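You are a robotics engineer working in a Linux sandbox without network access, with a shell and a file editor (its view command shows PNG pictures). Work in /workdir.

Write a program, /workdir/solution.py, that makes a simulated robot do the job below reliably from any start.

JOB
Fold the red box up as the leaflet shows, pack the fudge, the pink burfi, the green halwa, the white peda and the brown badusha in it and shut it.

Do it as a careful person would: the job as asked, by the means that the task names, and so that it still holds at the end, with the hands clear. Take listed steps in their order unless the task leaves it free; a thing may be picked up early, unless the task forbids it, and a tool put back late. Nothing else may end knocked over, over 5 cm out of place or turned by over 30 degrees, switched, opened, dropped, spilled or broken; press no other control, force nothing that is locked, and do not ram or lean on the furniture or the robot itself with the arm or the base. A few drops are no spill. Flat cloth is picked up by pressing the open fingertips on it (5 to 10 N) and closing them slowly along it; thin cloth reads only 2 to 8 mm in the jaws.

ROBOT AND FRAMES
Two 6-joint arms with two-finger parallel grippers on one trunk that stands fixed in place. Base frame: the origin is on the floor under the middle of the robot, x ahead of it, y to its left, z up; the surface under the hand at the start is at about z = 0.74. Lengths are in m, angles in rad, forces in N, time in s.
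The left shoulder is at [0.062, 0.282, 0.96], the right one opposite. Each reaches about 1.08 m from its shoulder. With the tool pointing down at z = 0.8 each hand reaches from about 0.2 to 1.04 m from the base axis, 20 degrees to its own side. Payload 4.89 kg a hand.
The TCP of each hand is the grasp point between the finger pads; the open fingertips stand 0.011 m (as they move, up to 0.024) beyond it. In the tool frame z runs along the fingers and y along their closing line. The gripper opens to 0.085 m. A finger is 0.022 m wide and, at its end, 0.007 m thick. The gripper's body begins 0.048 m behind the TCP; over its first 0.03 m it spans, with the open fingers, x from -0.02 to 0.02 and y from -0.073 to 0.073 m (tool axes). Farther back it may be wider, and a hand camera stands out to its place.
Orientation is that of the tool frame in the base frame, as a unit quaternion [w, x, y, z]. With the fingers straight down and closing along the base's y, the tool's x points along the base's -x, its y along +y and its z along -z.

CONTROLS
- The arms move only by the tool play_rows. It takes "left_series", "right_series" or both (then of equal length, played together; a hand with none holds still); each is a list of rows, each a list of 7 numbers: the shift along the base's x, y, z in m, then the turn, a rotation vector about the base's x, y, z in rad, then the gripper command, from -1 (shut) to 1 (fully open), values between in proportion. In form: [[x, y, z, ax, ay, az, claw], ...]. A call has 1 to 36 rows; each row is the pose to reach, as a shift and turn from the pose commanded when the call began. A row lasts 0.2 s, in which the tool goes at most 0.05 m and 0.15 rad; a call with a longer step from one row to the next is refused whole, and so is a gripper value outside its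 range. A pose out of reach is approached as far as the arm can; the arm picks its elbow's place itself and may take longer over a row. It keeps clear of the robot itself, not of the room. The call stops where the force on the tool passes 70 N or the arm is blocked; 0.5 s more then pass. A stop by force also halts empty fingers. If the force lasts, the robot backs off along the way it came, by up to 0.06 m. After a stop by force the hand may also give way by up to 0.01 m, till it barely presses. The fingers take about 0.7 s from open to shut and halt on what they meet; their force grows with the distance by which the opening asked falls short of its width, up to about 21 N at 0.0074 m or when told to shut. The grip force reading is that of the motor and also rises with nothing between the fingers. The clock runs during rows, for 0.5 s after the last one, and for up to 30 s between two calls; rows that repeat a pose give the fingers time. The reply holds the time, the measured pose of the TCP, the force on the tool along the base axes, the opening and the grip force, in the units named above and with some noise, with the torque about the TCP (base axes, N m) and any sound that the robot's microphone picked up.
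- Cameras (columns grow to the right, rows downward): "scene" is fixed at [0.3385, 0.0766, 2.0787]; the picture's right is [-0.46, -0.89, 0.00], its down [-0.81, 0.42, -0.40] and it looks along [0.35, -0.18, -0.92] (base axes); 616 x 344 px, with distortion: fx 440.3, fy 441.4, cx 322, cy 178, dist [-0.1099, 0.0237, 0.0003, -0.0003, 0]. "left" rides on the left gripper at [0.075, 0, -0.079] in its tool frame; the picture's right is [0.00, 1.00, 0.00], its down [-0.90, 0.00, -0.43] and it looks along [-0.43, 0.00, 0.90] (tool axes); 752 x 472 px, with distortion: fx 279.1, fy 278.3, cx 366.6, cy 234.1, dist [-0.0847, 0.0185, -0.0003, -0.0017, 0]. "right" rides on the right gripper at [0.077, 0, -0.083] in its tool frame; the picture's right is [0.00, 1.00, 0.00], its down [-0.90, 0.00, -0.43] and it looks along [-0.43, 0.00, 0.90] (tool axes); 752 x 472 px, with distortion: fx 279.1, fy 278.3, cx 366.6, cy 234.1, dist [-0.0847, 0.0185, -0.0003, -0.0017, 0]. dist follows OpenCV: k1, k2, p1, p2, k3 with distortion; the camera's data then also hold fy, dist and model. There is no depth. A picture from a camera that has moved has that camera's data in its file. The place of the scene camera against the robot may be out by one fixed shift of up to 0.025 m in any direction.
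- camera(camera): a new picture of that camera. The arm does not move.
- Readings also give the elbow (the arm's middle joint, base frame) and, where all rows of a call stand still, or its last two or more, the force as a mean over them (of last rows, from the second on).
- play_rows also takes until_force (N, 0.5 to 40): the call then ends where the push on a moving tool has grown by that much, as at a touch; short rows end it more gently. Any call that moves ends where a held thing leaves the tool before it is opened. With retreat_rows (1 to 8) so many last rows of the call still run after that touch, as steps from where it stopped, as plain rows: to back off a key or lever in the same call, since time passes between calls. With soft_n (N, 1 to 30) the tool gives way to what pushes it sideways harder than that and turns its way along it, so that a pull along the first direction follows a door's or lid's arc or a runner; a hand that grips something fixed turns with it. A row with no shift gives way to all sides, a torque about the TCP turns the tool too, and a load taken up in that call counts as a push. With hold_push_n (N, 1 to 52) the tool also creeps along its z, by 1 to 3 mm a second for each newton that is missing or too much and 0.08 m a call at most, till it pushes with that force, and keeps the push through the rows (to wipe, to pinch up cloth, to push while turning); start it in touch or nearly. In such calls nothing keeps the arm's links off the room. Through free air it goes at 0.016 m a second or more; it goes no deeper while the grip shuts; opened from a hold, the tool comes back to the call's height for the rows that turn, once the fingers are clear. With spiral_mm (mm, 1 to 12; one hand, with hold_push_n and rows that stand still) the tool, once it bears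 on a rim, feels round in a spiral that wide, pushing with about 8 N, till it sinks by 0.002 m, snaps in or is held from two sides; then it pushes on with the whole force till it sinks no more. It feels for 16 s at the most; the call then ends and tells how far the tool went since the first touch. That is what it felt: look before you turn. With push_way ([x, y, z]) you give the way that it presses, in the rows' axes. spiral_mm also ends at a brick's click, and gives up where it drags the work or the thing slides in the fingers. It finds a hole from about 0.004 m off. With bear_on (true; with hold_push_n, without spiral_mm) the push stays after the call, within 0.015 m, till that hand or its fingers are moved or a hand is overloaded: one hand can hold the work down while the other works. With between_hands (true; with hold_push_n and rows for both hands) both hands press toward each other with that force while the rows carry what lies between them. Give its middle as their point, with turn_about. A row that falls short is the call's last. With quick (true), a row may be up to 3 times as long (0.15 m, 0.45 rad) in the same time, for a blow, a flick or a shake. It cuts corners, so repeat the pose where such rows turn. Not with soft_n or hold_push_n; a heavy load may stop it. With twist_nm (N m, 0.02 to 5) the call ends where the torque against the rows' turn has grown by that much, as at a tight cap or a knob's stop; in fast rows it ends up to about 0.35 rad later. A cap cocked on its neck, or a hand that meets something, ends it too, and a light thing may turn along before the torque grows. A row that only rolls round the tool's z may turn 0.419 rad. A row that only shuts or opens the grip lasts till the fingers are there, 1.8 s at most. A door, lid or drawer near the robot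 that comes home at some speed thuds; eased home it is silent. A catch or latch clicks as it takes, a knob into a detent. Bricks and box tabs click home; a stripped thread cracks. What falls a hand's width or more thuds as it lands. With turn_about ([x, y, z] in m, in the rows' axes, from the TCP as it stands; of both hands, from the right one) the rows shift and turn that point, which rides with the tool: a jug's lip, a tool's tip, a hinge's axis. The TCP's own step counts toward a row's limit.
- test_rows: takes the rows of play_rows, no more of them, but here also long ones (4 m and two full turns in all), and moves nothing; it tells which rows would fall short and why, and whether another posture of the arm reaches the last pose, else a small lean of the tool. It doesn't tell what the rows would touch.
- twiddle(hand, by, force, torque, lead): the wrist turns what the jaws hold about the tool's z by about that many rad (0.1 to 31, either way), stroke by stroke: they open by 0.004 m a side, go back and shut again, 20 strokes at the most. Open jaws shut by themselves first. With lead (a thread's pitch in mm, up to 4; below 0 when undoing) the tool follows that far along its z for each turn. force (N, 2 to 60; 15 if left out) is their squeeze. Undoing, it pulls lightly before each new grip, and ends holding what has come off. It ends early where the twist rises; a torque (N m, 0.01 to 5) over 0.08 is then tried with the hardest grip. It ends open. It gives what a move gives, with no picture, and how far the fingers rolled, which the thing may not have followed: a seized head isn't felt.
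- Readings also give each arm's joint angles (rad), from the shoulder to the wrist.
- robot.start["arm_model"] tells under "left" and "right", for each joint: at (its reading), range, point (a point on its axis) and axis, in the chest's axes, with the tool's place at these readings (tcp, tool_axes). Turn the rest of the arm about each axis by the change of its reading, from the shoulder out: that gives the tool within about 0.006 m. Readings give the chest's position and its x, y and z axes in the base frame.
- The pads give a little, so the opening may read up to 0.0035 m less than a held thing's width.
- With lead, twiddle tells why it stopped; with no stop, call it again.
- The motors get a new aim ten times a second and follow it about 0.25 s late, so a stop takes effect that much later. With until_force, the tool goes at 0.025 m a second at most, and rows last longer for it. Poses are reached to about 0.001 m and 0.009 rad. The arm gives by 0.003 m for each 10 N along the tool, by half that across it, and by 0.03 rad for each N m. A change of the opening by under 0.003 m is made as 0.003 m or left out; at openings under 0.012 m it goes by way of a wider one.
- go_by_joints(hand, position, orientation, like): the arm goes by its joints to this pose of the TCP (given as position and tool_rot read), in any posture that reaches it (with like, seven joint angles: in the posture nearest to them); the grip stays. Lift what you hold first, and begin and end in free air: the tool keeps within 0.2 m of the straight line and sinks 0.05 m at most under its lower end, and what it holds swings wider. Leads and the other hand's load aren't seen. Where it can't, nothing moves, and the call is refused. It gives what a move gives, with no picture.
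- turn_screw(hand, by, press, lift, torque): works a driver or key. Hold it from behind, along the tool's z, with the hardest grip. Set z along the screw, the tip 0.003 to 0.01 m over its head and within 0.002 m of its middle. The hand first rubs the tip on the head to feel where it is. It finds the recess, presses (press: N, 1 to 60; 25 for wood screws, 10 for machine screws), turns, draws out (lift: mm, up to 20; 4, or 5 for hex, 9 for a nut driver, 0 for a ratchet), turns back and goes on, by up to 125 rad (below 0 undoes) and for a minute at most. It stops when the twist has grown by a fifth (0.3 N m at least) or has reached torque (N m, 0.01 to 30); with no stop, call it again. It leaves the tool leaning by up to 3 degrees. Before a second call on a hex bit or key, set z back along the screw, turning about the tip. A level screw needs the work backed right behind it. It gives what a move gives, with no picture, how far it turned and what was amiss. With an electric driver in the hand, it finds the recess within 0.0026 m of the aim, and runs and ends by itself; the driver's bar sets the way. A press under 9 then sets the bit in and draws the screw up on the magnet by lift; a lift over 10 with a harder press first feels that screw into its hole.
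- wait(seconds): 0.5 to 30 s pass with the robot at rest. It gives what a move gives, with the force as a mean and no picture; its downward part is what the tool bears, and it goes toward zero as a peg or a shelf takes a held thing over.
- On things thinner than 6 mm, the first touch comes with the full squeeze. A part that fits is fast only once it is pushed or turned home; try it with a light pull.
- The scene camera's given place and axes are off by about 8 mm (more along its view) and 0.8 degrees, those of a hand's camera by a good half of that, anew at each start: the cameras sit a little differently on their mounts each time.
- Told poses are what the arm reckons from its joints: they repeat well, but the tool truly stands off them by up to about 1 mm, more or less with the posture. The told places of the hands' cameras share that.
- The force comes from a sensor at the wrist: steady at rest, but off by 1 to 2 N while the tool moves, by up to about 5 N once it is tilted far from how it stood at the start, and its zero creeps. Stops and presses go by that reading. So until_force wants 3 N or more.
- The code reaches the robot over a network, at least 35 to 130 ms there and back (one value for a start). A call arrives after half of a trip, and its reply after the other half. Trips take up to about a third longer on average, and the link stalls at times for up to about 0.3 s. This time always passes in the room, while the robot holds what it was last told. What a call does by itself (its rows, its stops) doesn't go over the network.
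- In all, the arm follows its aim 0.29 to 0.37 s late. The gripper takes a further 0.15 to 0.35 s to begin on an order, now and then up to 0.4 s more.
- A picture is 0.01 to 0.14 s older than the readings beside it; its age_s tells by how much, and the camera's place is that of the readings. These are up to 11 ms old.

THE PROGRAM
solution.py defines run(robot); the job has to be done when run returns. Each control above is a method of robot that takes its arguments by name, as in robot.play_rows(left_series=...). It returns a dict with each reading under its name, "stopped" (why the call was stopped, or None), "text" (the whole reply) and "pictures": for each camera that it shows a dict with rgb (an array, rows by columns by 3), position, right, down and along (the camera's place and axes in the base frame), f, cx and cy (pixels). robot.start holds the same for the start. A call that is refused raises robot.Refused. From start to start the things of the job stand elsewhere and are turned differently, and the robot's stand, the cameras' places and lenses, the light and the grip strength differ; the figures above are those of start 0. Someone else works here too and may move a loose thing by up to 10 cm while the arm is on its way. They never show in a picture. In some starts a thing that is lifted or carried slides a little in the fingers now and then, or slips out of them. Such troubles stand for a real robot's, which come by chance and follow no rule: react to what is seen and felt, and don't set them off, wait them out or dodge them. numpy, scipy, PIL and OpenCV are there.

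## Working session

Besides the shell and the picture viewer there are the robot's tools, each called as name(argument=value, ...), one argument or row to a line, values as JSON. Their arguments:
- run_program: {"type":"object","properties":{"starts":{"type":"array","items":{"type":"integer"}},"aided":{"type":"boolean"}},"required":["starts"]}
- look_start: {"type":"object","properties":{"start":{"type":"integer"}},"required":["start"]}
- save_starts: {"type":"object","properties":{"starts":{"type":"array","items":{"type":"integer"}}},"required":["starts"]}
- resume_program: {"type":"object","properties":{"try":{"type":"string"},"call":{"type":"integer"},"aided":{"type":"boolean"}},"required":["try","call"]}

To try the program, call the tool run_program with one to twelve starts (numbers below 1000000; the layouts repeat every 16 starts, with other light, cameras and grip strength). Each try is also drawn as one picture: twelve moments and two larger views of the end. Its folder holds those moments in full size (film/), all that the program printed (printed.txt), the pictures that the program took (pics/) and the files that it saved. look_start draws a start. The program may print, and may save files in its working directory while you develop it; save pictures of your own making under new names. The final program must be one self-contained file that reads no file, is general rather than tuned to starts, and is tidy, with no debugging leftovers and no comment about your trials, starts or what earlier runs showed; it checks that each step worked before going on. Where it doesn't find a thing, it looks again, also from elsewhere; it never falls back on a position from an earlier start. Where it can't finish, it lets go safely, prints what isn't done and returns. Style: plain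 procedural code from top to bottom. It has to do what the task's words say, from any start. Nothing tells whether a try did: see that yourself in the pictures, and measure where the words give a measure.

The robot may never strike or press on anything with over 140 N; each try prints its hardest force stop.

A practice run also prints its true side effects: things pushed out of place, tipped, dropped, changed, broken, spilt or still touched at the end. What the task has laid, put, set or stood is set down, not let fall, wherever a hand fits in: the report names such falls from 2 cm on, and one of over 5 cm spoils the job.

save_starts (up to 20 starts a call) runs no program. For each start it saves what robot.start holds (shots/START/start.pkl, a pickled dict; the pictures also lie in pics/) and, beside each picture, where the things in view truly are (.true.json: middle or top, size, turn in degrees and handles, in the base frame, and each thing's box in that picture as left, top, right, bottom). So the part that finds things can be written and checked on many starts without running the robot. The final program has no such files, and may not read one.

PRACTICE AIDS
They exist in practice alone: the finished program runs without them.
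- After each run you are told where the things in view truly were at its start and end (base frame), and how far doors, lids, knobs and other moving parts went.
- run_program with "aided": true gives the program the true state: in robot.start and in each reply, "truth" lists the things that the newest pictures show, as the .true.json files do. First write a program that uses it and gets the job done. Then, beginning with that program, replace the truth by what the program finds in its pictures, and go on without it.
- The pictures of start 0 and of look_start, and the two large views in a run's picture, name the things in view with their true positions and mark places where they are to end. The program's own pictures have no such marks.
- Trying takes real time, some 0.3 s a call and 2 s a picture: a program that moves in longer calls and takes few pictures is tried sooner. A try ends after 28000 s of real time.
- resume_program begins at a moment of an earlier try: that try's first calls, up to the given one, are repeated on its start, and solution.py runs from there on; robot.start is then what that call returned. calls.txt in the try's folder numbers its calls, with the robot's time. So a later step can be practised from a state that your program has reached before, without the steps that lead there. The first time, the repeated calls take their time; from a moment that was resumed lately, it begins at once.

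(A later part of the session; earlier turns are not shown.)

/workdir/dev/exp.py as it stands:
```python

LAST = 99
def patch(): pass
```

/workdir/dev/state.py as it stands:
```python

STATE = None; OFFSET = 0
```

```bash
cd /workdir && cat src/30_fold.py src/60_run.py
```

```text
# ---------------------------------------------------------------- folding

SHUT = -1


def persist(step, *arguments):
    """Do a step, which raises Trouble where it has not worked. After trouble let go, look and try it again."""
    for tries_left in (3, 2, 1, 0):
        try:
            return step(*arguments)
        except Trouble as trouble:
            if not tries_left:
                raise
            print(f"Trying again, since {trouble}.")
            stand_back()
            look(*bent_creases())


def expect(name, angle, least):
    """Look whether the crease that was just bent, to spring back to `angle`, stands at `least` degrees or more."""
    world["bends"][name] = angle
    overlook(name, u=200.0 if PANELS[name][0] == "lid" else 60.0)
    if world["bends"][name] < least:
        raise Trouble(f"the {name} stands at only {world['bends'][name]:.0f} degrees")


def leaning_in(hand, spot, least):
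    """The pose with the shut fingertips just over a spot of the card, leaning to the shoulder as far as need be."""
    toward = azimuth_of(SHOULDERS[hand] - on_box([*spot, 0]))
    for lean in range(least, 41, 5):
        axes = attitude(180, lean, toward, 0)
        pose = tips_at([*spot, 10 + tip_drop(axes)], axes)
        if spare_reach(hand, above(pose, 110)) > 0.03:
            break
    return pose


def slide_blank(slack=12.0):
    """Drag the blank to its working place with one hand pressing on each end, unless it lies within `slack` mm."""
    for again in range(5):
        goal, start = world["place"], world["box"]
        if apart(start, goal) < slack + 3 * again:
            return
        if world["holding"]:
            let_go()
        spots = {"left": (-162, 0) if world["bends"]["front wall"] + world["bends"]["inner wall"] < 12 else (-15, 0),
                 "right": max([(215, 0), (215, 50), (215, -50), (150, 50), (150, -50)],
                              key=lambda spot: min(off_edge(on_box([*spot, 0])), 0.04))}
        poses = {"left": leaning_in("left", spots["left"], 25), "right": leaning_in("right", spots["right"], 10)}
        play({hand: [above(world[hand], 110), above(poses[hand], 110)] for hand in HANDS})
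        look()
        if apart(start, world["box"]) > 15:
            continue
        for hand in HANDS:
            go(hand, poses[hand])
            if not feel(hand, -UP, 16):
                raise Trouble("no card under the sliding hand")
        look()
        held = {hand: tips(hand) * [1, 1, 0] for hand in HANDS}
        if any(np.hypot(*(held[hand][:2] - spots[hand])) > 20 for hand in HANDS):
            raise Trouble("the blank was moved")
        stations = [world["box"]] * 3 + way_round(goal, BLANK)
        routes = {hand: [(world[hand][0] + on_box(held[hand], box) - on_box(held[hand]), *world[hand][1:])
                         for box in stations] for hand in HANDS}
        play(routes, step=12, hold_push_n=7, push_way=push_way(-UP))
        play({hand: [shifted(hand, UP * 40), shifted(hand, UP * 110)] for hand in HANDS}, step=20)
        world["box"] = goal
        look()
    if apart(world["box"], world["place"]) > slack + 23:
        raise Trouble("the blank does not slide to its working place")


def lay_out():
    """Slide the blank to where both hands reach all that is to be folded."""
    duties = [("right", tips_at([55, 152, 30], attitude(-90))),
              ("right", tips_at([-85, 118, 85], attitude(0))),
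              ("left", tips_at([-60, 0, 80], rolling_axes(0))),
              ("left", tips_at([-50, 0, 110], attitude(-90, 35, 200)))]
    world["place"] = best_place(duties, [(-148, 148, 150), (-240, 340, 88)], np.arange(0.155, 0.11, -0.01), -0.19)
    slide_blank()
    calibrate()


def hold(hand, spot, axes, newtons=45.0):
    """Set the shut fingers on the card at `spot` and leave them pressing on it, unless they are there."""
    if world["holding"] == (hand, spot):
        return
    let_go()
    reach_for(hand, tips_at([*spot, 9 + tip_drop(axes)], axes))
    if not feel(hand, -UP, 14):
        raise Trouble("no card under the holding hand")
    bear_down(hand, newtons)
    check_hold(hand, spot)


def check_hold(hand, spot):
    world["holding"] = hand, spot
    look()
    if np.hypot(*(tips(hand)[:2] - spot)) > 15:
        raise Trouble("the box was moved")


def let_go():
    if world["holding"]:
        let_up(world["holding"][0])
    if world["pinching"]:
        set_jaws("left", 30)
        let_up("left", 60)
    world.update(holding=None, pinching=False)


def raise_edge(hand, hinge, out, length, axes, top=45.0, newtons=18.0):
    """Bend a flat flap up by `top` degrees by the friction of the fingers' back, pressed against its edge.

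    The flap's crease runs through `hinge` (u, v), and it lies `length` mm from there toward the azimuth `out`.
    A pull toward the robot lifts the fingertips, so at a far edge they are kept pressed on the table.
    """
    hinge, way, far = np.array([*hinge, 0.0]), heading(out), out == 90
    gap, sink, touch, dip = (14, 1.2, 7, 0.3) if far else (10, 0.5, 3, 0.1)
    beside = hinge + way * (length + gap) + UP * tip_drop(axes)
    travel(hand, tips_at(beside + UP * 6, axes))
    if not feel(hand, -UP, 9, 3):
        move(hand, tips_at(beside - UP, axes), step=3)
    level = world[hand][0][2] - sink / 1000
    if far:
        move(hand, shifted(hand, -UP * sink), loaded=True)
    feel(hand, -way, gap - 1, touch)
    low = np.array([*world[hand][0][:2], level]), *world[hand][1:]
    move(hand, *[low] * 5, hold_push_n=newtons, push_way=push_way(-way - dip * UP))
    angles = np.linspace(0, top, int(top / 10) + 2)
    for low, high in zip(angles, angles[1:]):
        if np.linalg.norm(force(hand)) < 0.5 * newtons:
            break
        middle = (low + high) / 2
        chord = (UP * cos(middle) - way * sin(middle)) * length * np.radians(high - low)
        move(hand, shifted(hand, chord), step=np.linalg.norm(chord) / 5, hold_push_n=newtons,
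             push_way=push_way(-way * cos(middle) - UP * sin(middle)))
    move(hand, shifted(hand, way * (length * (1 - cos(top)) + 20)), step=8)


def over_fold(name, hinge, out, length, axes, end):
    """Sweep a raised flap over with the narrow side of the fingers, so far that it springs back to upright."""
    hinge, way = np.array([*hinge, 1.5]), heading(out)
    travel("right", tips_at(hinge + way * (length + 20) + UP * 4, axes), 65)
    if world["bends"][name] < 30:
        world["bends"][name] = 20.0
        if not feel("right", -way, length * 0.3 + 9, 3):
            raise Trouble(f"the {name} did not come up")
        hinge = hinge + way * ((tips("right") - hinge) @ way - 11 - length * cos(20))
    route = []
    for angle in np.arange(20, 90, 7):
        across = length * cos(angle) + 11 - np.interp(angle, [20, 60], [2.0, -1.0])
        route.append(hinge + way * across + UP * max(1.5, length * sin(angle) - np.interp(angle, [20, 50], [15, 10])))
    for angle in np.linspace(90, end, 11):
        radius = length - 9
        corner = way * (radius * cos(angle) + 6.5 * sin(angle)) + UP * (radius * sin(angle) - 6.5 * cos(angle))
        route.append(hinge + corner + way * 6 - UP * 5)
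    work("right", *[tips_at(point, axes) for point in route], step=8)
    back = route[:-12:-2] + [route[-11] + way * 25]
    move("right", *[tips_at(point, axes) for point in back], tips_at(back[-1] + UP * 40, axes), step=12)


def fold_side(side):
    name = SIDES[side] + " side"
    slide_blank()
    hold("left", (-50, 0), attitude(-90, 35, 200))
    if world["bends"][name] < 12:
        raise_edge("right", (10, 76.5 * side), 90 * side, 51, attitude(0))
    over_fold(name, (55, 76.5 * side), 90 * side, 51, attitude(-90), 158)
    world["bends"].update({f"{SIDES[side]} {end} ear": -13.0 for end in ENDS.values()})
    expect(name, 72.0, 58)


def fold_ear(end, side):
    """Sweep the ear at this end (-1 front, 1 back) of this side (-1 near, 1 far) round into the box."""
    slide_blank()
    if end > 0:
        hold("left", (-50, 0), attitude(-90, 35, 200))
    else:
        hold("left", (-170, -45 * side), attitude(-90, 25, 195), 35)
    hinge, axes = np.array([78.5 * end, 76.5 * side, 20.0]), attitude(-90 if end > 0 else 0)
    route = [hinge + 40 * np.array([end * cos(angle), -side * sin(angle), 0]) for angle in np.linspace(-85, 145, 17)]
    travel("right", tips_at(route[0], axes), 85)
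    work("right", *[tips_at(point, axes) for point in route], step=10)
    back = route[-2:7:-2]
    move("right", *[tips_at(point, axes) for point in back], tips_at(back[-1] + UP * 55, axes), step=15)
    expect(f"{SIDES[side]} {ENDS[end]} ear", 78.0, 55)


def rolling_axes(lean, back=24.0):
    """The left hand over the front wall: its jaws lie across the wall, and it leans by `lean` to the front."""
    return turn(box_axes()[:, 1], -lean) @ attitude(-90, back, -90)


def rolling_pose(wall, top, inner, lean, slack, lever=31.0):
    """The pose in which one finger bears on the inner wall, when the front wall, the wall top and the inner wall
    have risen by these angles from the table. The other finger stands `slack` mm outside the front wall."""
    def forward(angle):
        return np.array([-cos(angle), 0, sin(angle)])

    hinge = np.array([-81.9, 0, 1.5])
    creases = np.cumsum([hinge + 50.9 * forward(wall), 6.9 * forward(top)], axis=0)
    normal, outward, across, shank = forward(inner - 90), forward(wall - 90), forward(180 - lean), forward(90 - lean)
    corners = [across * a + shank * b for a, b in ((0, 0), (6.5, 0), (13, 6.5))]
    pad = creases[1] + lever * forward(inner) + normal * (1.5 - min(normal @ corner for corner in corners))
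    snug = max(*((pad - creases) @ across + 2), ((pad - hinge) @ outward - 2) / (across @ outward))
    opening = 0.0 if slack < 0 else float(np.clip(snug + slack, 0, 48))
    axes = rolling_axes(lean)
    return tips_at(pad - across * opening / 2 + UP * tip_drop(rolling_axes(0)), axes, opening)


def staged(stages):
    stages = np.array(stages, float)
    return [rolling_pose(*[np.interp(at, range(len(stages)), column) for column in stages.T])
            for at in np.arange(0, len(stages) - 0.9, 0.5)]


def raise_front():
    """Lift the inner wall off the table, and push the front wall up by it so that its crease takes a set."""
    slide_blank()
    if not world["holding"] or world["holding"][0] == "left":
        let_go()
        travel("left", tips_at([-215, 0, 110], rolling_axes(0)))
    hold("right", (50, 15), attitude(0, 15, 0), 40)
    if world["bends"]["inner wall"] < 12:
        raise_edge("left", (-137, 0), 180, 51.5, rolling_axes(0), 56)
    go("left", shifted("left", [-20, 0, 0]), tips_at([-215, 0, 10], rolling_axes(30)))
    route = staged([(6, 14, 60, 30, SHUT), (25, 36, 88, 28, SHUT), (50, 61, 113, 25, SHUT), (72, 83, 135, 20, SHUT),
                    (82, 93, 145, 20, SHUT)])
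    work("left", tips_at([-187, 0, 9], rolling_axes(30)), *route, step=6)
    work("left", *route[-3:1:-2], step=8)
    go("left", shifted("left", [-25, 0, 0]), rolling_pose(40, 42, 68, 30, 30))
    let_go()
    world["bends"]["inner wall"] = 26.0
    expect("front wall", 41.0, 22)


def roll_front():
    """Stand the front wall up, roll the inner wall over the ears and pinch it down.

    The open right hand presses on both back ears meanwhile, which pulls the sides upright and holds the box.
    """
    slide_blank(30)
    reach_for("right", tips_at([84, 0, 70], attitude(0), FULL_OPEN))
    if not feel("right", -UP, 32, 7):
        raise Trouble("no back ears under the holding hand")
    bear_down("right", 18)
    world["bends"].update({"near side": 90.0, "far side": 90.0})
    check_hold("right", (84, 0))
    route = staged([(40, 42, 68, 30, 30), (55, 65, 112, 30, 25), (75, 86, 140, 30, 20), (89, 101, 160, 30, 16),
                    (91, 104, 180, 30, 7), (91, 104, 195, 27, 2), (91, 105, 212, 20, 0), (90, 110, 232, 10, 0),
                    (90, 140, 252, 4, 0), (90, 180, 270, 0, 0)])
    if np.linalg.norm(world["left"][0] - route[0][0]) > 0.015:
        travel("left", (route[0][0] - box_axes()[:, 0] * 0.04, *route[0][1:]), 125)
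    world["heard"] = ""
    work("left", *route, step=3, swing=2.5)
    set_jaws("left", 0)
    if tips("left")[2] > 41:
        raise Trouble("the inner wall did not roll over")
    set_jaws("left", 15)
    work("left", tips_at([-78.5, -4, 11], rolling_axes(0), 15), step=4)
    set_jaws("left", 0)
    if not 7 < opening_of("left") < 13 or tips("left")[2] > 25:
        raise Trouble("the inner wall does not go down")
    world["pinching"] = True
    rolled = {"front wall": 90.0, "wall top": 84.0, "inner wall": 96.0, "near front ear": 90.0, "far front ear": 90.0}
    world["bends"].update(rolled)
    world["locked"].extend(rolled)
    let_up("right", 65)
    world["holding"] = None


def click_front():
    """Press the wall's top down beside the pinching hand, and loosen the pinch, till both tabs click home."""
    pinch_front()
    look()
    for v, newtons in ((45, 25), (55, 32), (32, 40)):
        if world["heard"].count("click") >= 2:
            break
        travel("right", tips_at([tips("left")[0] - 0.3, v, 68], attitude(0, 30, 20)))
        if not feel("right", -UP, 16):
            raise Trouble("no wall top under the pressing hand")
        bear_down("right", newtons)
        for opening in (14, 0, 40):
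            set_jaws("left", opening)
        let_up("right", 65)
        set_jaws("left", 0)
    if "click" not in world["heard"]:
        raise Trouble("the inner wall's tabs did not click home")


def pinch_front():
    """Take hold of the finished front wall with the left hand, above any sweets behind it, unless it holds it."""
    if not world["pinching"]:
        let_go()
        park("right")
        reach_for("left", tips_at([-78.5, 0, 36 if world["laden"] else 14], rolling_axes(0), 30))
        set_jaws("left", 0)
        world["pinching"] = True
        look()
    if not 7 < opening_of("left") < 13 or abs(tips("left")[0] + 78.5) > 6:
        raise Trouble("the left hand has missed the front wall")


BOX = [(-85, 85, 80), (85, 330, 115)]


def drag_box():
    """Draw the box to its working place by its front wall, unless it stands there."""
    for _ in range(3):
        if apart(world["box"], world["place"]) < 20:
            return
        pinch_front()
        route = [follow(world["left"], world["box"], box) for box in way_round(world["place"], BOX)]
        work("left", *route, step=12, swing=2)
        world["box"] = world["place"]
        look()
        if world["laden"]:
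            seat_front()
    raise Trouble("the box does not come to its working place")


def bring_over():
    """Bring the box to where the left hand reaches its lid, and can pack it."""
    duties = [("left", tips_at([165, 0, 110], attitude(-90, 25, 220))),
              ("left", tips_at([0, 45, 70], attitude(-90, 20, -90))),
              ("right", tips_at([240, 135, 110], attitude(-90, 12, 0))),
              ("right", tips_at([46, 75, 75], attitude(0)))]
    note_tray(overlook(u=200))
    world["place"] = best_place(duties, [(-115, 85, 110), (85, 360, 145)], np.arange(0.145, 0.08, -0.01), -0.05)
    drag_box()


def hold_lid():
    drag_box()
    if not world["holding"]:
        park("right")
    lean = 20 if spare_reach("left", tips_at([165, 0, 110], attitude(-90, 20, 220))) > 0.025 else 27
    hold("left", (165, 0), attitude(-90, lean, 220))


def fold_wing(side):
    name = SIDES[side] + " wing"
    hold_lid()
    if world["bends"][name] < 12:
        raise_edge("right", (235, 72 * side), 90 * side, 42.5, attitude(0, 10, 0))
    over_fold(name, (240, 72 * side), 90 * side, 42, attitude(-90, 12, 0), 178)
    expect(name, 91.0, 82)


def fold_flap():
    """The flap is bent only half way: its spring against the front wall is what keeps the lid shut."""
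    hold_lid()
    if world["bends"]["flap"] < 12:
        raise_edge("right", (285, 0), 0, 42.5, attitude(-90))
    over_fold("flap", (285, 0), 0, 42.5, attitude(0), 100)
    expect("flap", 52.0, 38)


def crimp_ear(side):
    """Squeeze a back ear against its side, so that it no longer springs out over the back wall."""
    def jaws(u, outer, opening, z=20):
        return tips_at([u, side * (outer - max(opening, 10) / 2), z], attitude(0), opening)

    drag_box()
    pinch_front()
    route = [jaws(85, 84, 50), jaws(68, 84, 42), jaws(56, 81.5, 30), jaws(48, 79.5, 16)]
    travel("right", jaws(112, 84, 50), 75)
    work("right", *route, *[jaws(46, 79.5, 0)] * 2, step=5)
    squeezed = 5.5 < opening_of("right") < 12
    work("right", *route[::-1], jaws(100, 84, 50), jaws(100, 84, 50, 75), step=8)
    if not squeezed:
        raise Trouble(f"the right hand has missed the {SIDES[side]} back ear")
    world["bends"][SIDES[side] + " back ear"] = 93.0


def swung(pose, hinge, angle):
    pivot, spin = on_box(hinge), turn(box_axes()[:, 1], -angle)
    return pivot + spin @ (pose[0] - pivot), spin @ pose[1], pose[2]


def raise_back_wall():
    """Swing the lid up by its near wing till the back wall stands against the ears, so that its crease takes a set."""
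    drag_box()
    pinch_front()
    axes = attitude(0, 48, 0)
    grip = tips_at([215, -72, 18], axes, 30)
    travel("right", (grip[0] - axes[:, 2] * 0.05, axes, 30), 80)
    go("right", grip)
    set_jaws("right", 0)
    if not 1.5 < opening_of("right") < 5:
        raise Trouble("the right hand has missed the lid's wing")
    route = [(swung(world["right"], [81.9, 0, 1.5], angle)[0], attitude(0, 48 - min(angle, 0.7 * angle + 4), 0), 0.0)
             for angle in range(5, 91, 5)]
    work("right", *route, step=12)
    work("right", *route[-2:9:-1], step=12)
    set_jaws("right", 30)
    park("right")
    world["bends"].update({"back wall": 33.0, "lid": 1.0})
    let_go()
    look("back wall", "lid")
    if world["bends"]["back wall"] < 20:
        raise Trouble("the back wall did not come up")


def seat_front():
    """Press the front wall's top level again, which rides up a little each time that the wall is pinched."""
    let_go()
    reach_for("left", tips_at([-77, 0, 66], rolling_axes(0, 15)), 80)
    if not feel("left", -UP, 14):
        raise Trouble("no wall top under the pressing hand")
    bear_down("left", 44)
    let_up("left", 35)


# ---------------------------------------------------------------- the job

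STEPS = [
    ("laying the blank out", lay_out),
    *[(f"folding the {SIDES[side]} side", fold_side, side) for side in SIDES],
    *[(f"folding the {SIDES[side]} {ENDS[end]} ear", fold_ear, end, side)
      for end, side in ((1, -1), (1, 1), (-1, 1), (-1, -1))],
    ("raising the front wall", raise_front),
    ("rolling the inner wall over", roll_front),
    ("locking the inner wall", click_front),
    ("drawing the box to the tray", bring_over),
    *[(f"folding the lid's {SIDES[side]} wing", fold_wing, side) for side in SIDES],
    ("folding the lid's flap", fold_flap),
    *[(f"setting the {SIDES[side]} back ear", crimp_ear, side) for side in SIDES],
    ("raising the back wall", raise_back_wall),
    ("pressing the front wall home", seat_front),
    *[(f"packing the {name}", pack_sweet, name) for name in SWEETS],
    ("shutting the lid", shut_lid),
]


def run(robot):
    world.update({"robot": robot, "reply": robot.start, "table": TABLE_Z, "heard": "", "white": {}, "sweets": {},
                  "holding": None, "pinching": False, "taken from": None, "laden": False,
                  "mounts": {camera: np.zeros(6) for camera in (*HANDS, "scene")},
                  "bends": dict.fromkeys(PANELS, 0.0), "locked": ["base"]})
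    world.update({hand: (*measured(hand), FULL_OPEN) for hand in HANDS})
    to_do = list(STEPS)
    try:
        survey()
        while to_do:
            persist(*to_do[0][1:])
            to_do.pop(0)
        print("The box is folded, packed and shut.")
    except (Trouble, robot.Refused) as trouble:
        print(f"Stopped, since {trouble}. Not done: {', '.join(step[0] for step in to_do)}.")
        stand_back()
```

View /workdir/runs/076_start77/film.png

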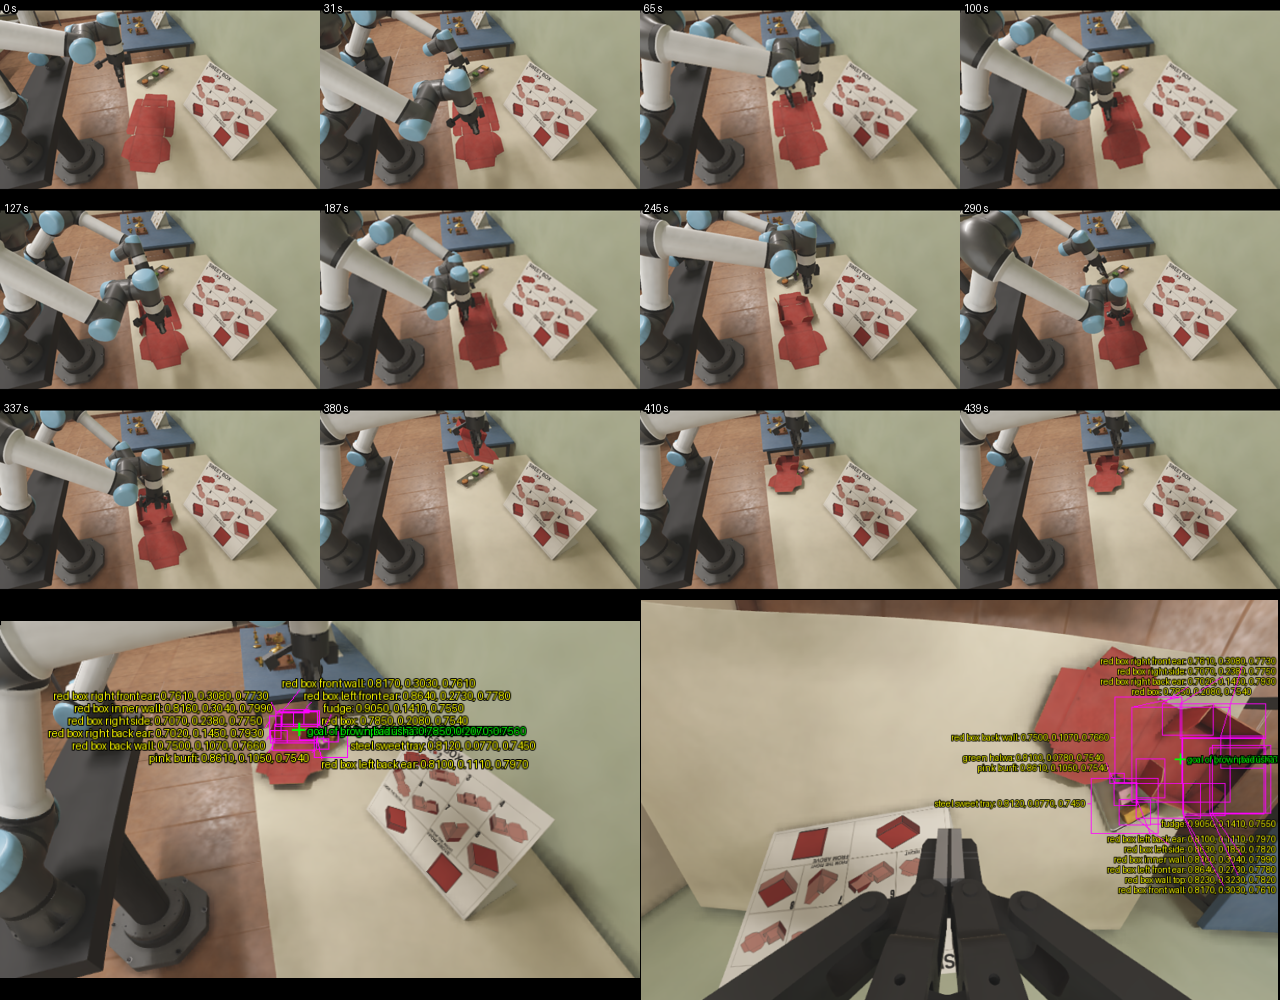

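```bash
cd /workdir && sed -n 190,277p runs/076_start77/calls.txt | cut -c1-220; ls runs/076_start77/pics | tail -90 | tr '\n' ' '
```

```text
190 290.1 s camera
191 293.2 s play_rows
192 295.2 s play_rows
193 296.9 s play_rows
194 298.6 s play_rows
195 300.4 s play_rows
196 302.2 s play_rows
197 303.9 s play_rows
198 305.7 s play_rows
199 307.5 s play_rows
200 309.2 s play_rows
201 311.2 s play_rows
202 313.2 s play_rows
203 321.2 s play_rows
204 324.5 s play_rows
205 326.3 s play_rows
206 328.1 s play_rows
207 332.2 s play_rows
208 332.3 s camera
209 332.5 s camera
210 332.6 s camera
211 336.6 s play_rows
212 336.8 s camera
213 336.9 s camera
214 337.1 s camera
215 339.1 s play_rows
216 343.7 s play_rows
217 345.7 s play_rows
218 347.2 s play_rows
219 347.4 s camera
220 347.5 s camera
221 347.7 s camera
222 356.1 s play_rows
223 361.8 s play_rows
224 362.7 s play_rows
225 365.2 s play_rows
226 366.9 s play_rows
227 368.7 s play_rows
228 370.4 s play_rows
229 371.9 s play_rows
230 373.9 s play_rows
231 376.7 s play_rows
232 379.9 s play_rows
233 380.0 s camera
234 380.1 s camera
235 380.3 s camera
236 381.4 s camera
237 381.5 s camera
238 381.7 s camera
239 386.2 s play_rows
240 388.1 s play_rows
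241 389.5 s play_rows
242 389.6 s camera
243 389.8 s camera
244 390.0 s camera
245 396.9 s play_rows
246 397.0 s camera
247 397.1 s camera
248 397.3 s camera
249 399.4 s play_rows
250 400.4 s play_rows
251 401.6 s play_rows
252 403.0 s play_rows
253 404.0 s play_rows
254 407.5 s play_rows
255 409.9 s play_rows
256 410.0 s camera
257 410.1 s camera
258 410.3 s camera
259 414.9 s play_rows
260 415.0 s camera
261 415.1 s camera
262 415.3 s camera
263 417.6 s play_rows
264 418.6 s play_rows
265 421.1 s play_rows
266 424.4 s play_rows
267 424.5 s camera
268 424.7 s camera
269 424.9 s camera
270 430.5 s play_rows
271 430.6 s camera
272 430.7 s camera
273 430.9 s camera
274 433.2 s play_rows
275 434.2 s play_rows
276 436.8 s play_rows
277 439.3 s play_rows
189_left.json 189_left.png 190_right.json 190_right.png 191_scene.json 191_scene.png 197_left.json 197_left.png 198_right.json 198_right.png 199_scene.json 199_scene.png 203_left.json 203_left.png 204_right.json 204_right.png 205_scene.json 205_scene.png 210_left.json 210_left.png 211_right.json 211_right.png 212_scene.json 212_scene.png 232_left.json 232_left.png 233_right.json 233_right.png 234_scene.json 234_scene.png 236_left.json 236_left.png 237_right.json 237_right.png 238_scene.json 238_scene.png 243_left.json 243_left.png 244_right.json 244_right.png 245_scene.json 245_scene.png 258_left.json 258_left.png 259_right.json 259_right.png 260_scene.json 260_scene.png 261_left.json 261_left.png 262_right.json 262_right.png 263_scene.json 263_scene.png 267_left.json 267_left.png 268_right.json 268_right.png 269_scene.json 269_scene.png 271_left.json 271_left.png 272_right.json 272_right.png 273_scene.json 273_scene.png 281_left.json 281_left.png 282_right.json 282_right.png 283_scene.json 283_scene.png 285_left.json 285_left.png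 286_right.json 286_right.png 287_scene.json 287_scene.png 292_left.json 292_left.png 293_right.json 293_right.png 294_scene.json 294_scene.png 296_left.json 296_left.png 297_right.json 297_right.png 298_scene.json 298_scene.png 
```

```bash
cd /workdir && python3 -c "
from PIL import Image
d='runs/076_start77/pics/'
names=['197_left','198_right','210_left','211_right','232_left','233_right']
W,H=752,472
im=Image.new('RGB',(W*2,H*3))
for i,n in enumerate(names):
    im.paste(Image.open(d+n+'.png').convert('RGB'),((i%2)*W,(i//2)*H))
im.save('/tmp/o.png')
"; cat mk.sh; ls dev; cat dev/*.py | head -150
```

```text
#!/bin/bash
cd /workdir
if [ "$1" = final ]; then cat src/*.py > solution.py; else cat src/*.py dev/wrap.py dev/state.py dev/exp.py > solution.py; fi
python3 -m py_compile solution.py && wc -l solution.py
base.py
dry.py
e1.py
exp.py
exp035.py
lib.py
resume.py
sheet.py
state.py
vis.py
wrap.py
import numpy as np, cv2, pickle, json
from scipy.spatial.transform import Rotation as Rot

S = {}
rad = np.radians
def quat_R(q):
    return Rot.from_quat([q[1], q[2], q[3], q[0]]).as_matrix()
def rv(v): return Rot.from_rotvec(v).as_matrix()
def Rz(a): return rv([0, 0, a])
def Ry(a): return rv([0, a, 0])
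def Rx(a): return rv([a, 0, 0])
DOWN = np.diag([-1.0, 1.0, -1.0])
HANDS = ('left', 'right')

def init(robot):
    S['robot'] = robot
    S['last'] = robot.start
    S['n'] = 0
    for h in HANDS:
        S[h] = dict(p=np.array(robot.start[h + '_position']), R=quat_R(robot.start[h + '_tool_rot']),
                    g=float(np.clip(robot.start[h + '_grip_width'] / 0.0425 - 1, -1, 1)))
        if S[h]['g'] < -0.85: S[h]['g'] = -1.0
    S['T'] = {}
    note(robot.start)

def note(r):
    S['last'] = r if 'left_position' in r else {**S['last'], 'truth': r.get('truth', [])}
    for t in r.get('truth', []): S['T'][t['name']] = t

def frame():
    t = S['T']['red box']
    S['c'] = np.array([t['centre'][0], t['centre'][1], 0.74])
    S['B'] = Rz(rad(t['yaw'] + 90))

def B(u, v, z): return S['c'] + S['B'] @ np.array([u, v, z]) / 1000
def unB(p): return np.round(S['B'].T @ (np.array(p) - S['c']) * 1000, 1)

def tool(cam, lean=0, to=0):
    """cam: box-frame azimuth (deg) of the side the camera is on; the wrist leans by lean toward azimuth to."""
    a = rad(to)
    return S['B'] @ rv(rad(lean) * np.array([-np.sin(a), np.cos(a), 0])) @ Rz(rad(cam + 180)) @ DOWN

def path(paths, step=0.04, turn=0.13, **kw):
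    """paths: {hand: [(p,R,g), ...]} played together"""
    m = max(len(v) for v in paths.values())
    cur = {h: (S[h]['p'], S[h]['R'], S[h]['g']) for h in paths}
    seq = {h: [] for h in paths}
    for i in range(m):
        nxt = {}
        n = 1
        for h, v in paths.items():
            p, R, g = v[min(i, len(v) - 1)]
            nxt[h] = (cur[h][0] if p is None else np.array(p, float), cur[h][1] if R is None else R, cur[h][2] if g is None else g)
            w = Rot.from_matrix(nxt[h][1] @ cur[h][1].T).as_rotvec()
            n = int(max(n, np.ceil(np.linalg.norm(nxt[h][0] - cur[h][0]) / step - 1e-6), np.ceil(np.linalg.norm(w) / turn - 1e-6)))
        for h in paths:
            w = Rot.from_matrix(nxt[h][1] @ cur[h][1].T).as_rotvec()
            for k in range(1, n + 1):
                seq[h].append((cur[h][0] + (nxt[h][0] - cur[h][0]) * k / n, rv(w * k / n) @ cur[h][1], nxt[h][2]))
        cur = nxt
    N = len(next(iter(seq.values())))
    k = 0
    while k < N:
        m = min(36, N - k)
        args = {}
        for h in paths:
            args[h + '_series'] = [[float(x) for x in list(p - S[h]['p']) + list(Rot.from_matrix(R @ S[h]['R'].T).as_rotvec()) + [g]] for p, R, g in seq[h][k:k + m]]
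        r = S['robot'].play_rows(**args, **kw)
        note(r)
        k += m
        for h in paths:
            p, R, g = seq[h][k - 1]
            S[h].update(p=p, R=R, g=g)
            mp = np.array(r[h + '_position'])
            off = np.linalg.norm(mp - p)
            if r['stopped'] or off > 0.008 or 'hold_push_n' in kw:
                if off > 0.008 and not r['stopped']: print('SHORT', h, np.round(off * 1000), [l for l in r['text'].split('\n') if not l.startswith(('left_', 'right_', 'chest', 'clock', 'truth')) and 'allow' not in l])
                S[h].update(p=mp)
                if np.linalg.norm(Rot.from_matrix(quat_R(r[h + '_tool_rot']) @ R.T).as_rotvec()) > 0.03: S[h]['R'] = quat_R(r[h + '_tool_rot'])
        if r['stopped']:
            print('STOP', r['stopped'][:75])
            break
    return r

def move(h, p=None, R=None, g=None, **kw):
    return path({h: [(p, R, g)]}, **kw)

def tcp(tip, R, ext=0.024):
    return np.array(tip) - R[:, 2] * ext

SHORTN = {'right side': 'RS', 'left side': 'LS', 'right front ear': 'RFE', 'left front ear': 'LFE', 'right back ear': 'RBE', 'left back ear': 'LBE',
          'front wall': 'FW', 'wall top': 'WT', 'inner wall': 'IW', 'back wall': 'BW', 'lid': 'LID', 'lid flap': 'FLAP', 'right lid wing': 'RW', 'left lid wing': 'LW'}
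def say(tag, h=None):
    np.set_printoptions(suppress=True, linewidth=200)
    r = S['last']
    s = '%-10s t=%.0f ' % (tag, r['clock'])
    for hh in ([h] if h else HANDS):
        s += '%s tip%s F%s w%.1f ' % (hh[0], unB(np.array(r[hh + '_position']) + quat_R(r[hh + '_tool_rot'])[:, 2] * 0.024), np.round(S['B'].T @ r[hh + '_ft_force'], 1), r[hh + '_grip_width'] * 1000)
    for t in r.get('truth', []):
        if t['name'] == 'red box': s += 'box%s %.0f/%.0f ' % (unB(t['centre']), t['yaw'], t['tilt'])
        if 'now' in t and abs(t['now']) > 0.5: s += '%s=%.0f ' % (SHORTN.get(t['name'][8:], t['name']), t['now'])
    snd = [l for l in r['text'].split('\n') if not l.startswith(('left', 'right', 'chest', 'clock', 'truth', 'pictures', 'stopped in'))]
    print(s, ' '.join(snd)[:200])

def snap(cam, name=None):
    r = S['robot'].camera(camera=cam)
    note(r)
    pic = r['pictures'][cam]
    S['n'] += 1
    pickle.dump(dict(pic=pic, truth=r.get('truth')), open('%s.pkl' % (name or 'p%02d' % S['n']), 'wb'))
    return pic
"""Dry run of the whole job against a stub robot: catches coding slips and illegal rows."""
import ast, glob, pickle, sys, numpy as np
from scipy.spatial.transform import Rotation as R
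src=''.join(open(f).read() for f in sorted(glob.glob('/workdir/src/*.py')))
class T(ast.NodeTransformer):
    def visit_Raise(s,n):
        return ast.copy_location(ast.Expr(ast.Call(ast.Name('WOULD',ast.Load()),[n.exc],[])),n) if n.exc else n
G={'WOULD':lambda e: seen.add(str(e)[:40])}; seen=set()
exec(compile(ast.fix_missing_locations(T().visit(ast.parse(src))),'sol','exec'),G)
start=pickle.load(open('/workdir/shots/%s/start.pkl'%(sys.argv[1] if len(sys.argv)>1 else 0),'rb'))
class Robot:
    class Refused(Exception): pass
    def __init__(s):
        s.start=start; s.r=dict(start); s.n=0; s.rows=0
    def camera(s,camera): s.n+=1; return {'pictures':{camera:start['pictures'][camera]},'text':''}
    def play_rows(s,**k):
        s.n+=1; r=dict(s.r,stopped='touch' if 'until_force' in k and s.n%7 else None,text='click')
        assert len({len(v) for h,v in k.items() if h.endswith('series')})==1
        for h in ('left','right'):
            if h+'_series' not in k: continue
            a=np.array(k[h+'_series']); assert 1<=len(a)<=36 and np.isfinite(a).all(); s.rows+=len(a)
            z=np.vstack([np.zeros(7),a]); assert np.linalg.norm(np.diff(z[:,:3],axis=0),axis=1).max()<=.05
            assert (R.from_rotvec(z[1:,3:6])*R.from_rotvec(z[:-1,3:6]).inv()).magnitude().max()<=.15
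            w,x,y,zz=r[h+'_tool_rot']; q=(R.from_rotvec(a[-1,3:6])*R.from_quat([x,y,zz,w])).as_quat()
            r[h+'_position']=np.array(r[h+'_position'])+a[-1,:3]; r[h+'_tool_rot']=[q[3],*q[:3]]
            r[h+'_grip_width']=max((a[-1,6]+1)/2*.085,0.009); r[h+'_finger_force']=4.0; r[h+'_ft_force']=[9.,0,3]
        s.r=r; return r
    def wait(s,seconds): s.n+=1; return s.r
real=G['look']; count=[0]
def look(*c):
    count[0]+=1
    if count[0]%25==1:
        keep=dict(G['world']['bends']),G['world']['box']; v=real(*c); G['world']['bends'],G['world']['box']=keep; look.v=v
    return look.v
G['look']=look
fs=G['find_sweets']
G['find_sweets']=lambda v,n,*a: [fs(v,n,*a) if len(n)>1 else 0,[]][1]
r=Robot(); G['run'](r); print(r.n,'calls',r.rows,'rows',len(seen),'checks tripped')
def ext(w): return 0.011 + 0.013 * (1 - (w / 0.085) ** 2)
```

View /tmp/o.png

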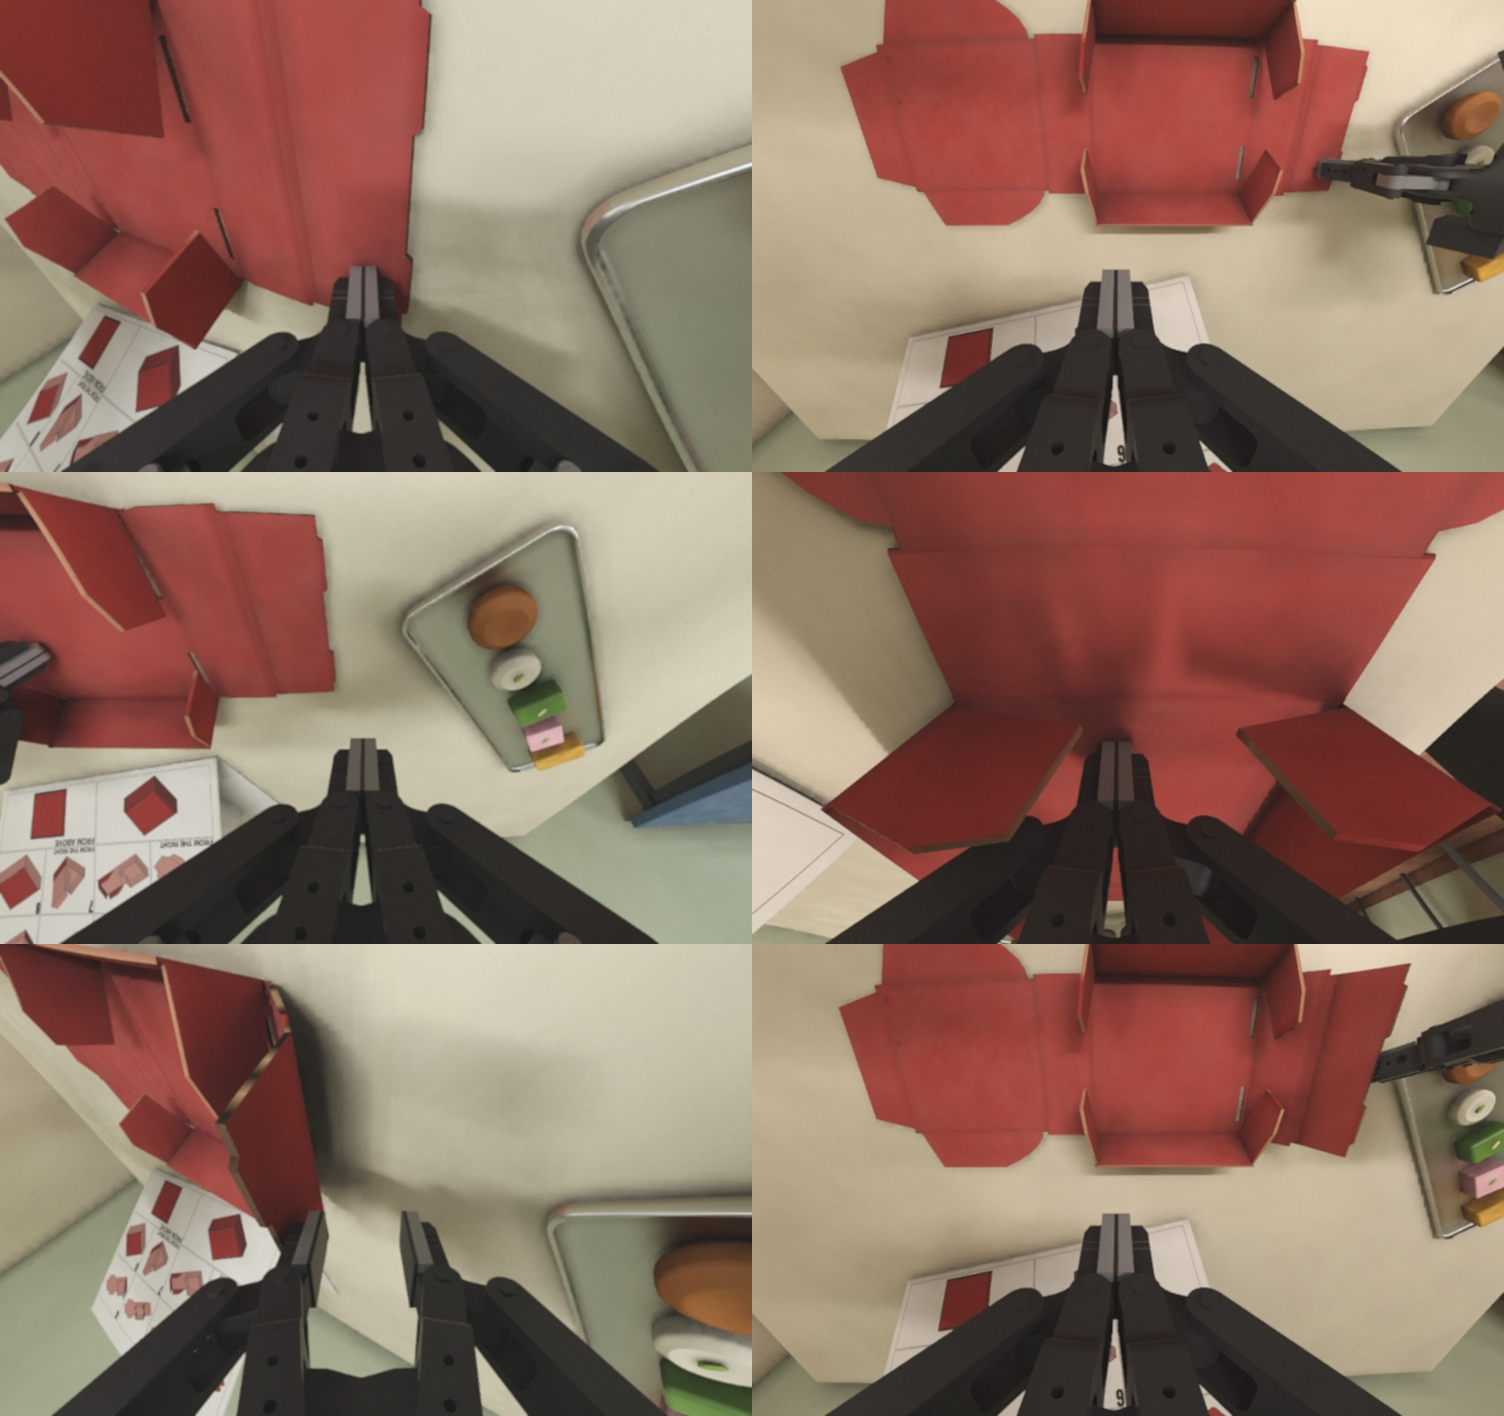

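```bash
cd /workdir && python3 -c "
from PIL import Image
d='runs/076_start77/pics/'
names=['243_left','244_right','258_left','259_right']
W,H=752,472
im=Image.new('RGB',(W*2,H*2))
for i,n in enumerate(names):
    im.paste(Image.open(d+n+'.png').convert('RGB'),((i%2)*W,(i//2)*H))
im.save('/tmp/o.png')
"; cat dev/wrap.py dev/resume.py; ls runs/076_start77/pics | tr '\n' ' ' | cut -c1-1500
```

```text
# ================= development wrapper =================
import pickle, sys
np.set_printoptions(suppress=True, linewidth=200)
TRUE = {}
SHORTN = {'right side': 'RS', 'left side': 'LS', 'right front ear': 'RFE', 'left front ear': 'LFE', 'right back ear': 'RBE', 'left back ear': 'LBE',
          'front wall': 'FW', 'wall top': 'WT', 'inner wall': 'IW', 'back wall': 'BW', 'lid': 'LID', 'lid flap': 'FLAP', 'right lid wing': 'RW', 'left lid wing': 'LW'}
LOG = []
class Spy:
    def __init__(s, robot):
        s.r = robot; s.start = robot.start; s.Refused = robot.Refused; s.n = OFFSET; s.shown = {}
        s.take(robot.start)
    def take(s, r):
        for t in r.get('truth', []): TRUE[t['name']] = t
    def __getattr__(s, name):
        f = getattr(s.r, name)
        def call(**kw):
            r = f(**kw); s.n += 1; s.take(r)
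            fr = sys._getframe(1); names = []
            while fr and fr.f_code.co_name != 'run':
                if fr.f_code.co_name not in ('play', 'move', 'go', 'work', '<listcomp>'): names.append(fr.f_code.co_name)
                fr = fr.f_back
            line = '%d t%.0f %s ' % (s.n, r.get('clock', 0), '<'.join(names[:2]))
            if name == 'camera':
                pickle.dump(dict(pic=r['pictures'][kw['camera']], truth=r.get('truth'), box=world.get('box'), reply={k: v for k, v in world['reply'].items() if k not in ('pictures', 'truth')}, by=names), open('c%03d.pkl' % s.n, 'wb'))
                line += 'CAM ' + kw['camera'] + ' '
            elif 'box' in world:
                for h in HANDS:
                    if h + '_series' in kw or name == 'wait':
                        w, x, y, z = r[h + '_tool_rot']; A = Rotation.from_quat([x, y, z, w]).as_matrix()
                        p = in_box(np.array(r[h + '_position']) + A[:, 2] * tip_reach(r[h + '_grip_width'] * 1000))
                        line += '%s(%.1f %.1f %.1f) F(%.1f %.1f %.1f) ' % (h[0], *p, *(box_axes().T @ r[h + '_ft_force']))
                        if r[h + '_grip_width'] > 0.001: line += 'w%.1f g%.1f ' % (r[h + '_grip_width'] * 1000, r[h + '_finger_force'])
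            for t in r.get('truth', []):
                if t['name'] == 'red box' and 'box' in world: v = '(%.0f %.0f %.0f y%.0f t%.0f)' % (*in_box(t['centre']), wrap(t['yaw'] + 90 - world['box'][2]), t['tilt']); k = 'box'
                elif 'now' in t: v = '%d' % round(t['now']); k = SHORTN.get(t['name'][8:], t['name'])
                else: continue
                if s.shown.get(k, '0') != v: line += '%s=%s ' % (k, v); s.shown[k] = v
            extra = [l for l in r['text'].split('\n') if not l.startswith(('left_', 'right_', 'chest', 'clock', 'truth', 'pictures', 'taken')) and 'joints allow' not in l]
            line += ' '.join(extra).replace('the force on the tool changed by as much as was asked; the commanded pose now lies on the row\'s line, as far along as the tool got', 'touch').replace('stopped in row', 'STOP')[:170]
            if name == 'play_rows' or '=' in line: open('log.txt', 'a').write(line + '\n')
            return r
        return call

def see(*cams):
    for c in cams: world['robot'].camera(camera=c)

def angles():
    print({SHORTN[k[8:]]: round(t['now']) for k, t in TRUE.items() if 'now' in t and k[8:] in SHORTN})

MINE = {'near side': 'right side', 'far side': 'left side', 'near front ear': 'right front ear', 'far front ear': 'left front ear', 'near back ear': 'right back ear', 'far back ear': 'left back ear',
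        'flap': 'lid flap', 'near wing': 'right lid wing', 'far wing': 'left lid wing'}
def note(*a): open('log.txt', 'a').write(' '.join(map(str, a)) + '\n')
_look, _fit_box, _sees_box, _stand_back = look, fit_box, sees_box, stand_back
DBG = {}
def fit_box(*a, **k):
    r = _fit_box(*a, **k); DBG['count'] = r[2]; return r
def sees_box(views, box, bends):
    frames = panel_frames(box, bends)
    inside = np.concatenate([view["box"][silhouette(view, frames) > 0] for view in views])
    DBG['share'] = (inside < 0).sum() / max(1, (inside > 0).sum()); ok = _sees_box(views, box, bends)
    if not ok: note('  !! sees_box fails', DBG, np.round(box, 3))
    return ok
def look(*creases):
    views = _look(*creases); line = '  LOOK n%d s%.3f ' % (DBG['count'], DBG['share'])
    if 'red box' in TRUE:
        t = TRUE['red box']; line += 'err(%.1f %.1f y%.1f) ' % (*in_box(t['centre'])[:2], wrap(t['yaw'] + 90 - world['box'][2]))
    for n, a in world['bends'].items():
        t = TRUE.get('red box ' + MINE.get(n, n))
        if n == 'base': continue
        if n in creases or (t and 'now' in t and abs(t['now'] - a) > 8): line += '%s %.0f/%s ' % (SHORTN[MINE.get(n, n)], a, t and round(t['now']))
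    note(line); save_world(); return views
def save_world():
    pickle.dump({k: v for k, v in world.items() if k not in ('robot', 'reply')}, open('w%03d.pkl' % world['robot'].n, 'wb'))
def stand_back():
    e = sys.exc_info()[1]
    if e: note('  !! TROUBLE', e)
    _stand_back()
_find_sweets = find_sweets
def find_sweets(views, names, *a):
    r = _find_sweets(views, names, *a); line = '  SWEET '
    for n in names:
        p, t = world['sweets'][n], TRUE.get(n)
        if n in r: line += n + ' NONE '
        elif t: line += '%s err(%.1f %.1f y%.0f) at(%.0f %.0f %.0f t%.0f) ' % (n[-5:], (p[0] - t['centre'][0]) * 1000, (p[1] - t['centre'][1]) * 1000, 0 if n in ROUND else wrap(p[2] - t['yaw'], 90), *in_box(t['centre']), t['tilt'])
    note(line); save_world(); return r

_squeeze = squeeze
def squeeze(hand):
    f = _squeeze(hand); note('  SQ %.1f>%.1f/%.1f' % (world[hand][2], opening_of(hand), f)); return f
_persist, _run = persist, run
import time
def persist(step, *a):
    world['step'] = [t[1:] for t in STEPS].index((step, *a)); save_world()
    note('STEP', world['step'], step.__name__, *a, 'call', world['robot'].n, 'cpu %.0f' % time.process_time())
    try: _persist(step, *a)
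    except Trouble as e:
        note('  !! FAILED', e); raise
    if world['step'] >= LAST: world['step'] += 1; save_world(); note('STEP', world['step'], 'end call', world['robot'].n); angles(); raise Done
class Done(Exception): pass
def run(robot):
    robot = Spy(robot)
    try:
        if STATE is None: return _run(robot)
        world.update(pickle.loads(STATE), robot=robot, reply=robot.start)
        if 'left_position' not in robot.start: world['reply'] = robot.wait(seconds=0.5)
        patch()
        try:
            for t in STEPS[world['step']:]: persist(*t[1:])
        except Trouble as e: print('FAILED', e); stand_back()
    except Done: pass
import sys,glob,pickle,re
# resume.py -> fresh run; resume.py RUN STEP [CALL] -> dev/state.py with the world as saved before that step (or at CALL); prints the call
if len(sys.argv)<2: open('/workdir/dev/state.py','w').write('\nSTATE = None; OFFSET = 0\n'); sys.exit()
d=glob.glob('/workdir/runs/'+sys.argv[1])[0]
n=int(sys.argv[3]) if len(sys.argv)>3 else int(re.search(r'^STEP %s .*call (\d+)'%sys.argv[2],open(d+'/log.txt').read(),re.M).group(1))
w=pickle.load(open(d+'/w%03d.pkl'%n,'rb')); w['step']=int(sys.argv[2])
open('/workdir/dev/state.py','w').write('\nSTATE = %r; OFFSET = %d\n' % (pickle.dumps(w),n))
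print(d.split('/')[-1],'call',n)
000_left.json 000_left.png 000_right.json 000_right.png 000_scene.json 000_scene.png 003_left.json 003_left.png 004_right.json 004_right.png 005_scene.json 005_scene.png 008_left.json 008_left.png 009_right.json 009_right.png 010_scene.json 010_scene.png 016_left.json 016_left.png 017_right.json 017_right.png 018_scene.json 018_scene.png 022_left.json 022_left.png 023_right.json 023_right.png 024_scene.json 024_scene.png 026_left.json 026_left.png 027_right.json 027_right.png 028_scene.json 028_scene.png 034_left.json 034_left.png 035_right.json 035_right.png 036_scene.json 036_scene.png 039_left.json 039_left.png 040_right.json 040_right.png 041_scene.json 041_scene.png 043_left.json 043_left.png 044_right.json 044_right.png 045_scene.json 045_scene.png 047_left.json 047_left.png 048_right.json 048_right.png 049_scene.json 049_scene.png 051_left.json 051_left.png 052_right.json 052_right.png 053_scene.json 053_scene.png 055_left.json 055_left.png 056_right.json 056_right.png 057_scene.json 057_scene.png 063_left.json 063_left.png 064_right.json 064_right.png 065_scene.json 065_scene.png 087_left.json 087_left.png 088_right.json 088_right.png 089_scene.json 089_scene.png 093_left.json 093_left.png 094_right.json 094_right.png 095_scene.json 095_scene.png 101_left.json 101_left.png 102_right.json 102_right.png 103_scene.json 103_scene.png 106_left.json 106_left.png 107_right.json 107_right.png 108_scene.json 108_scene.png 110_left.json 110_left.png 111_right.json 111_right.png
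```

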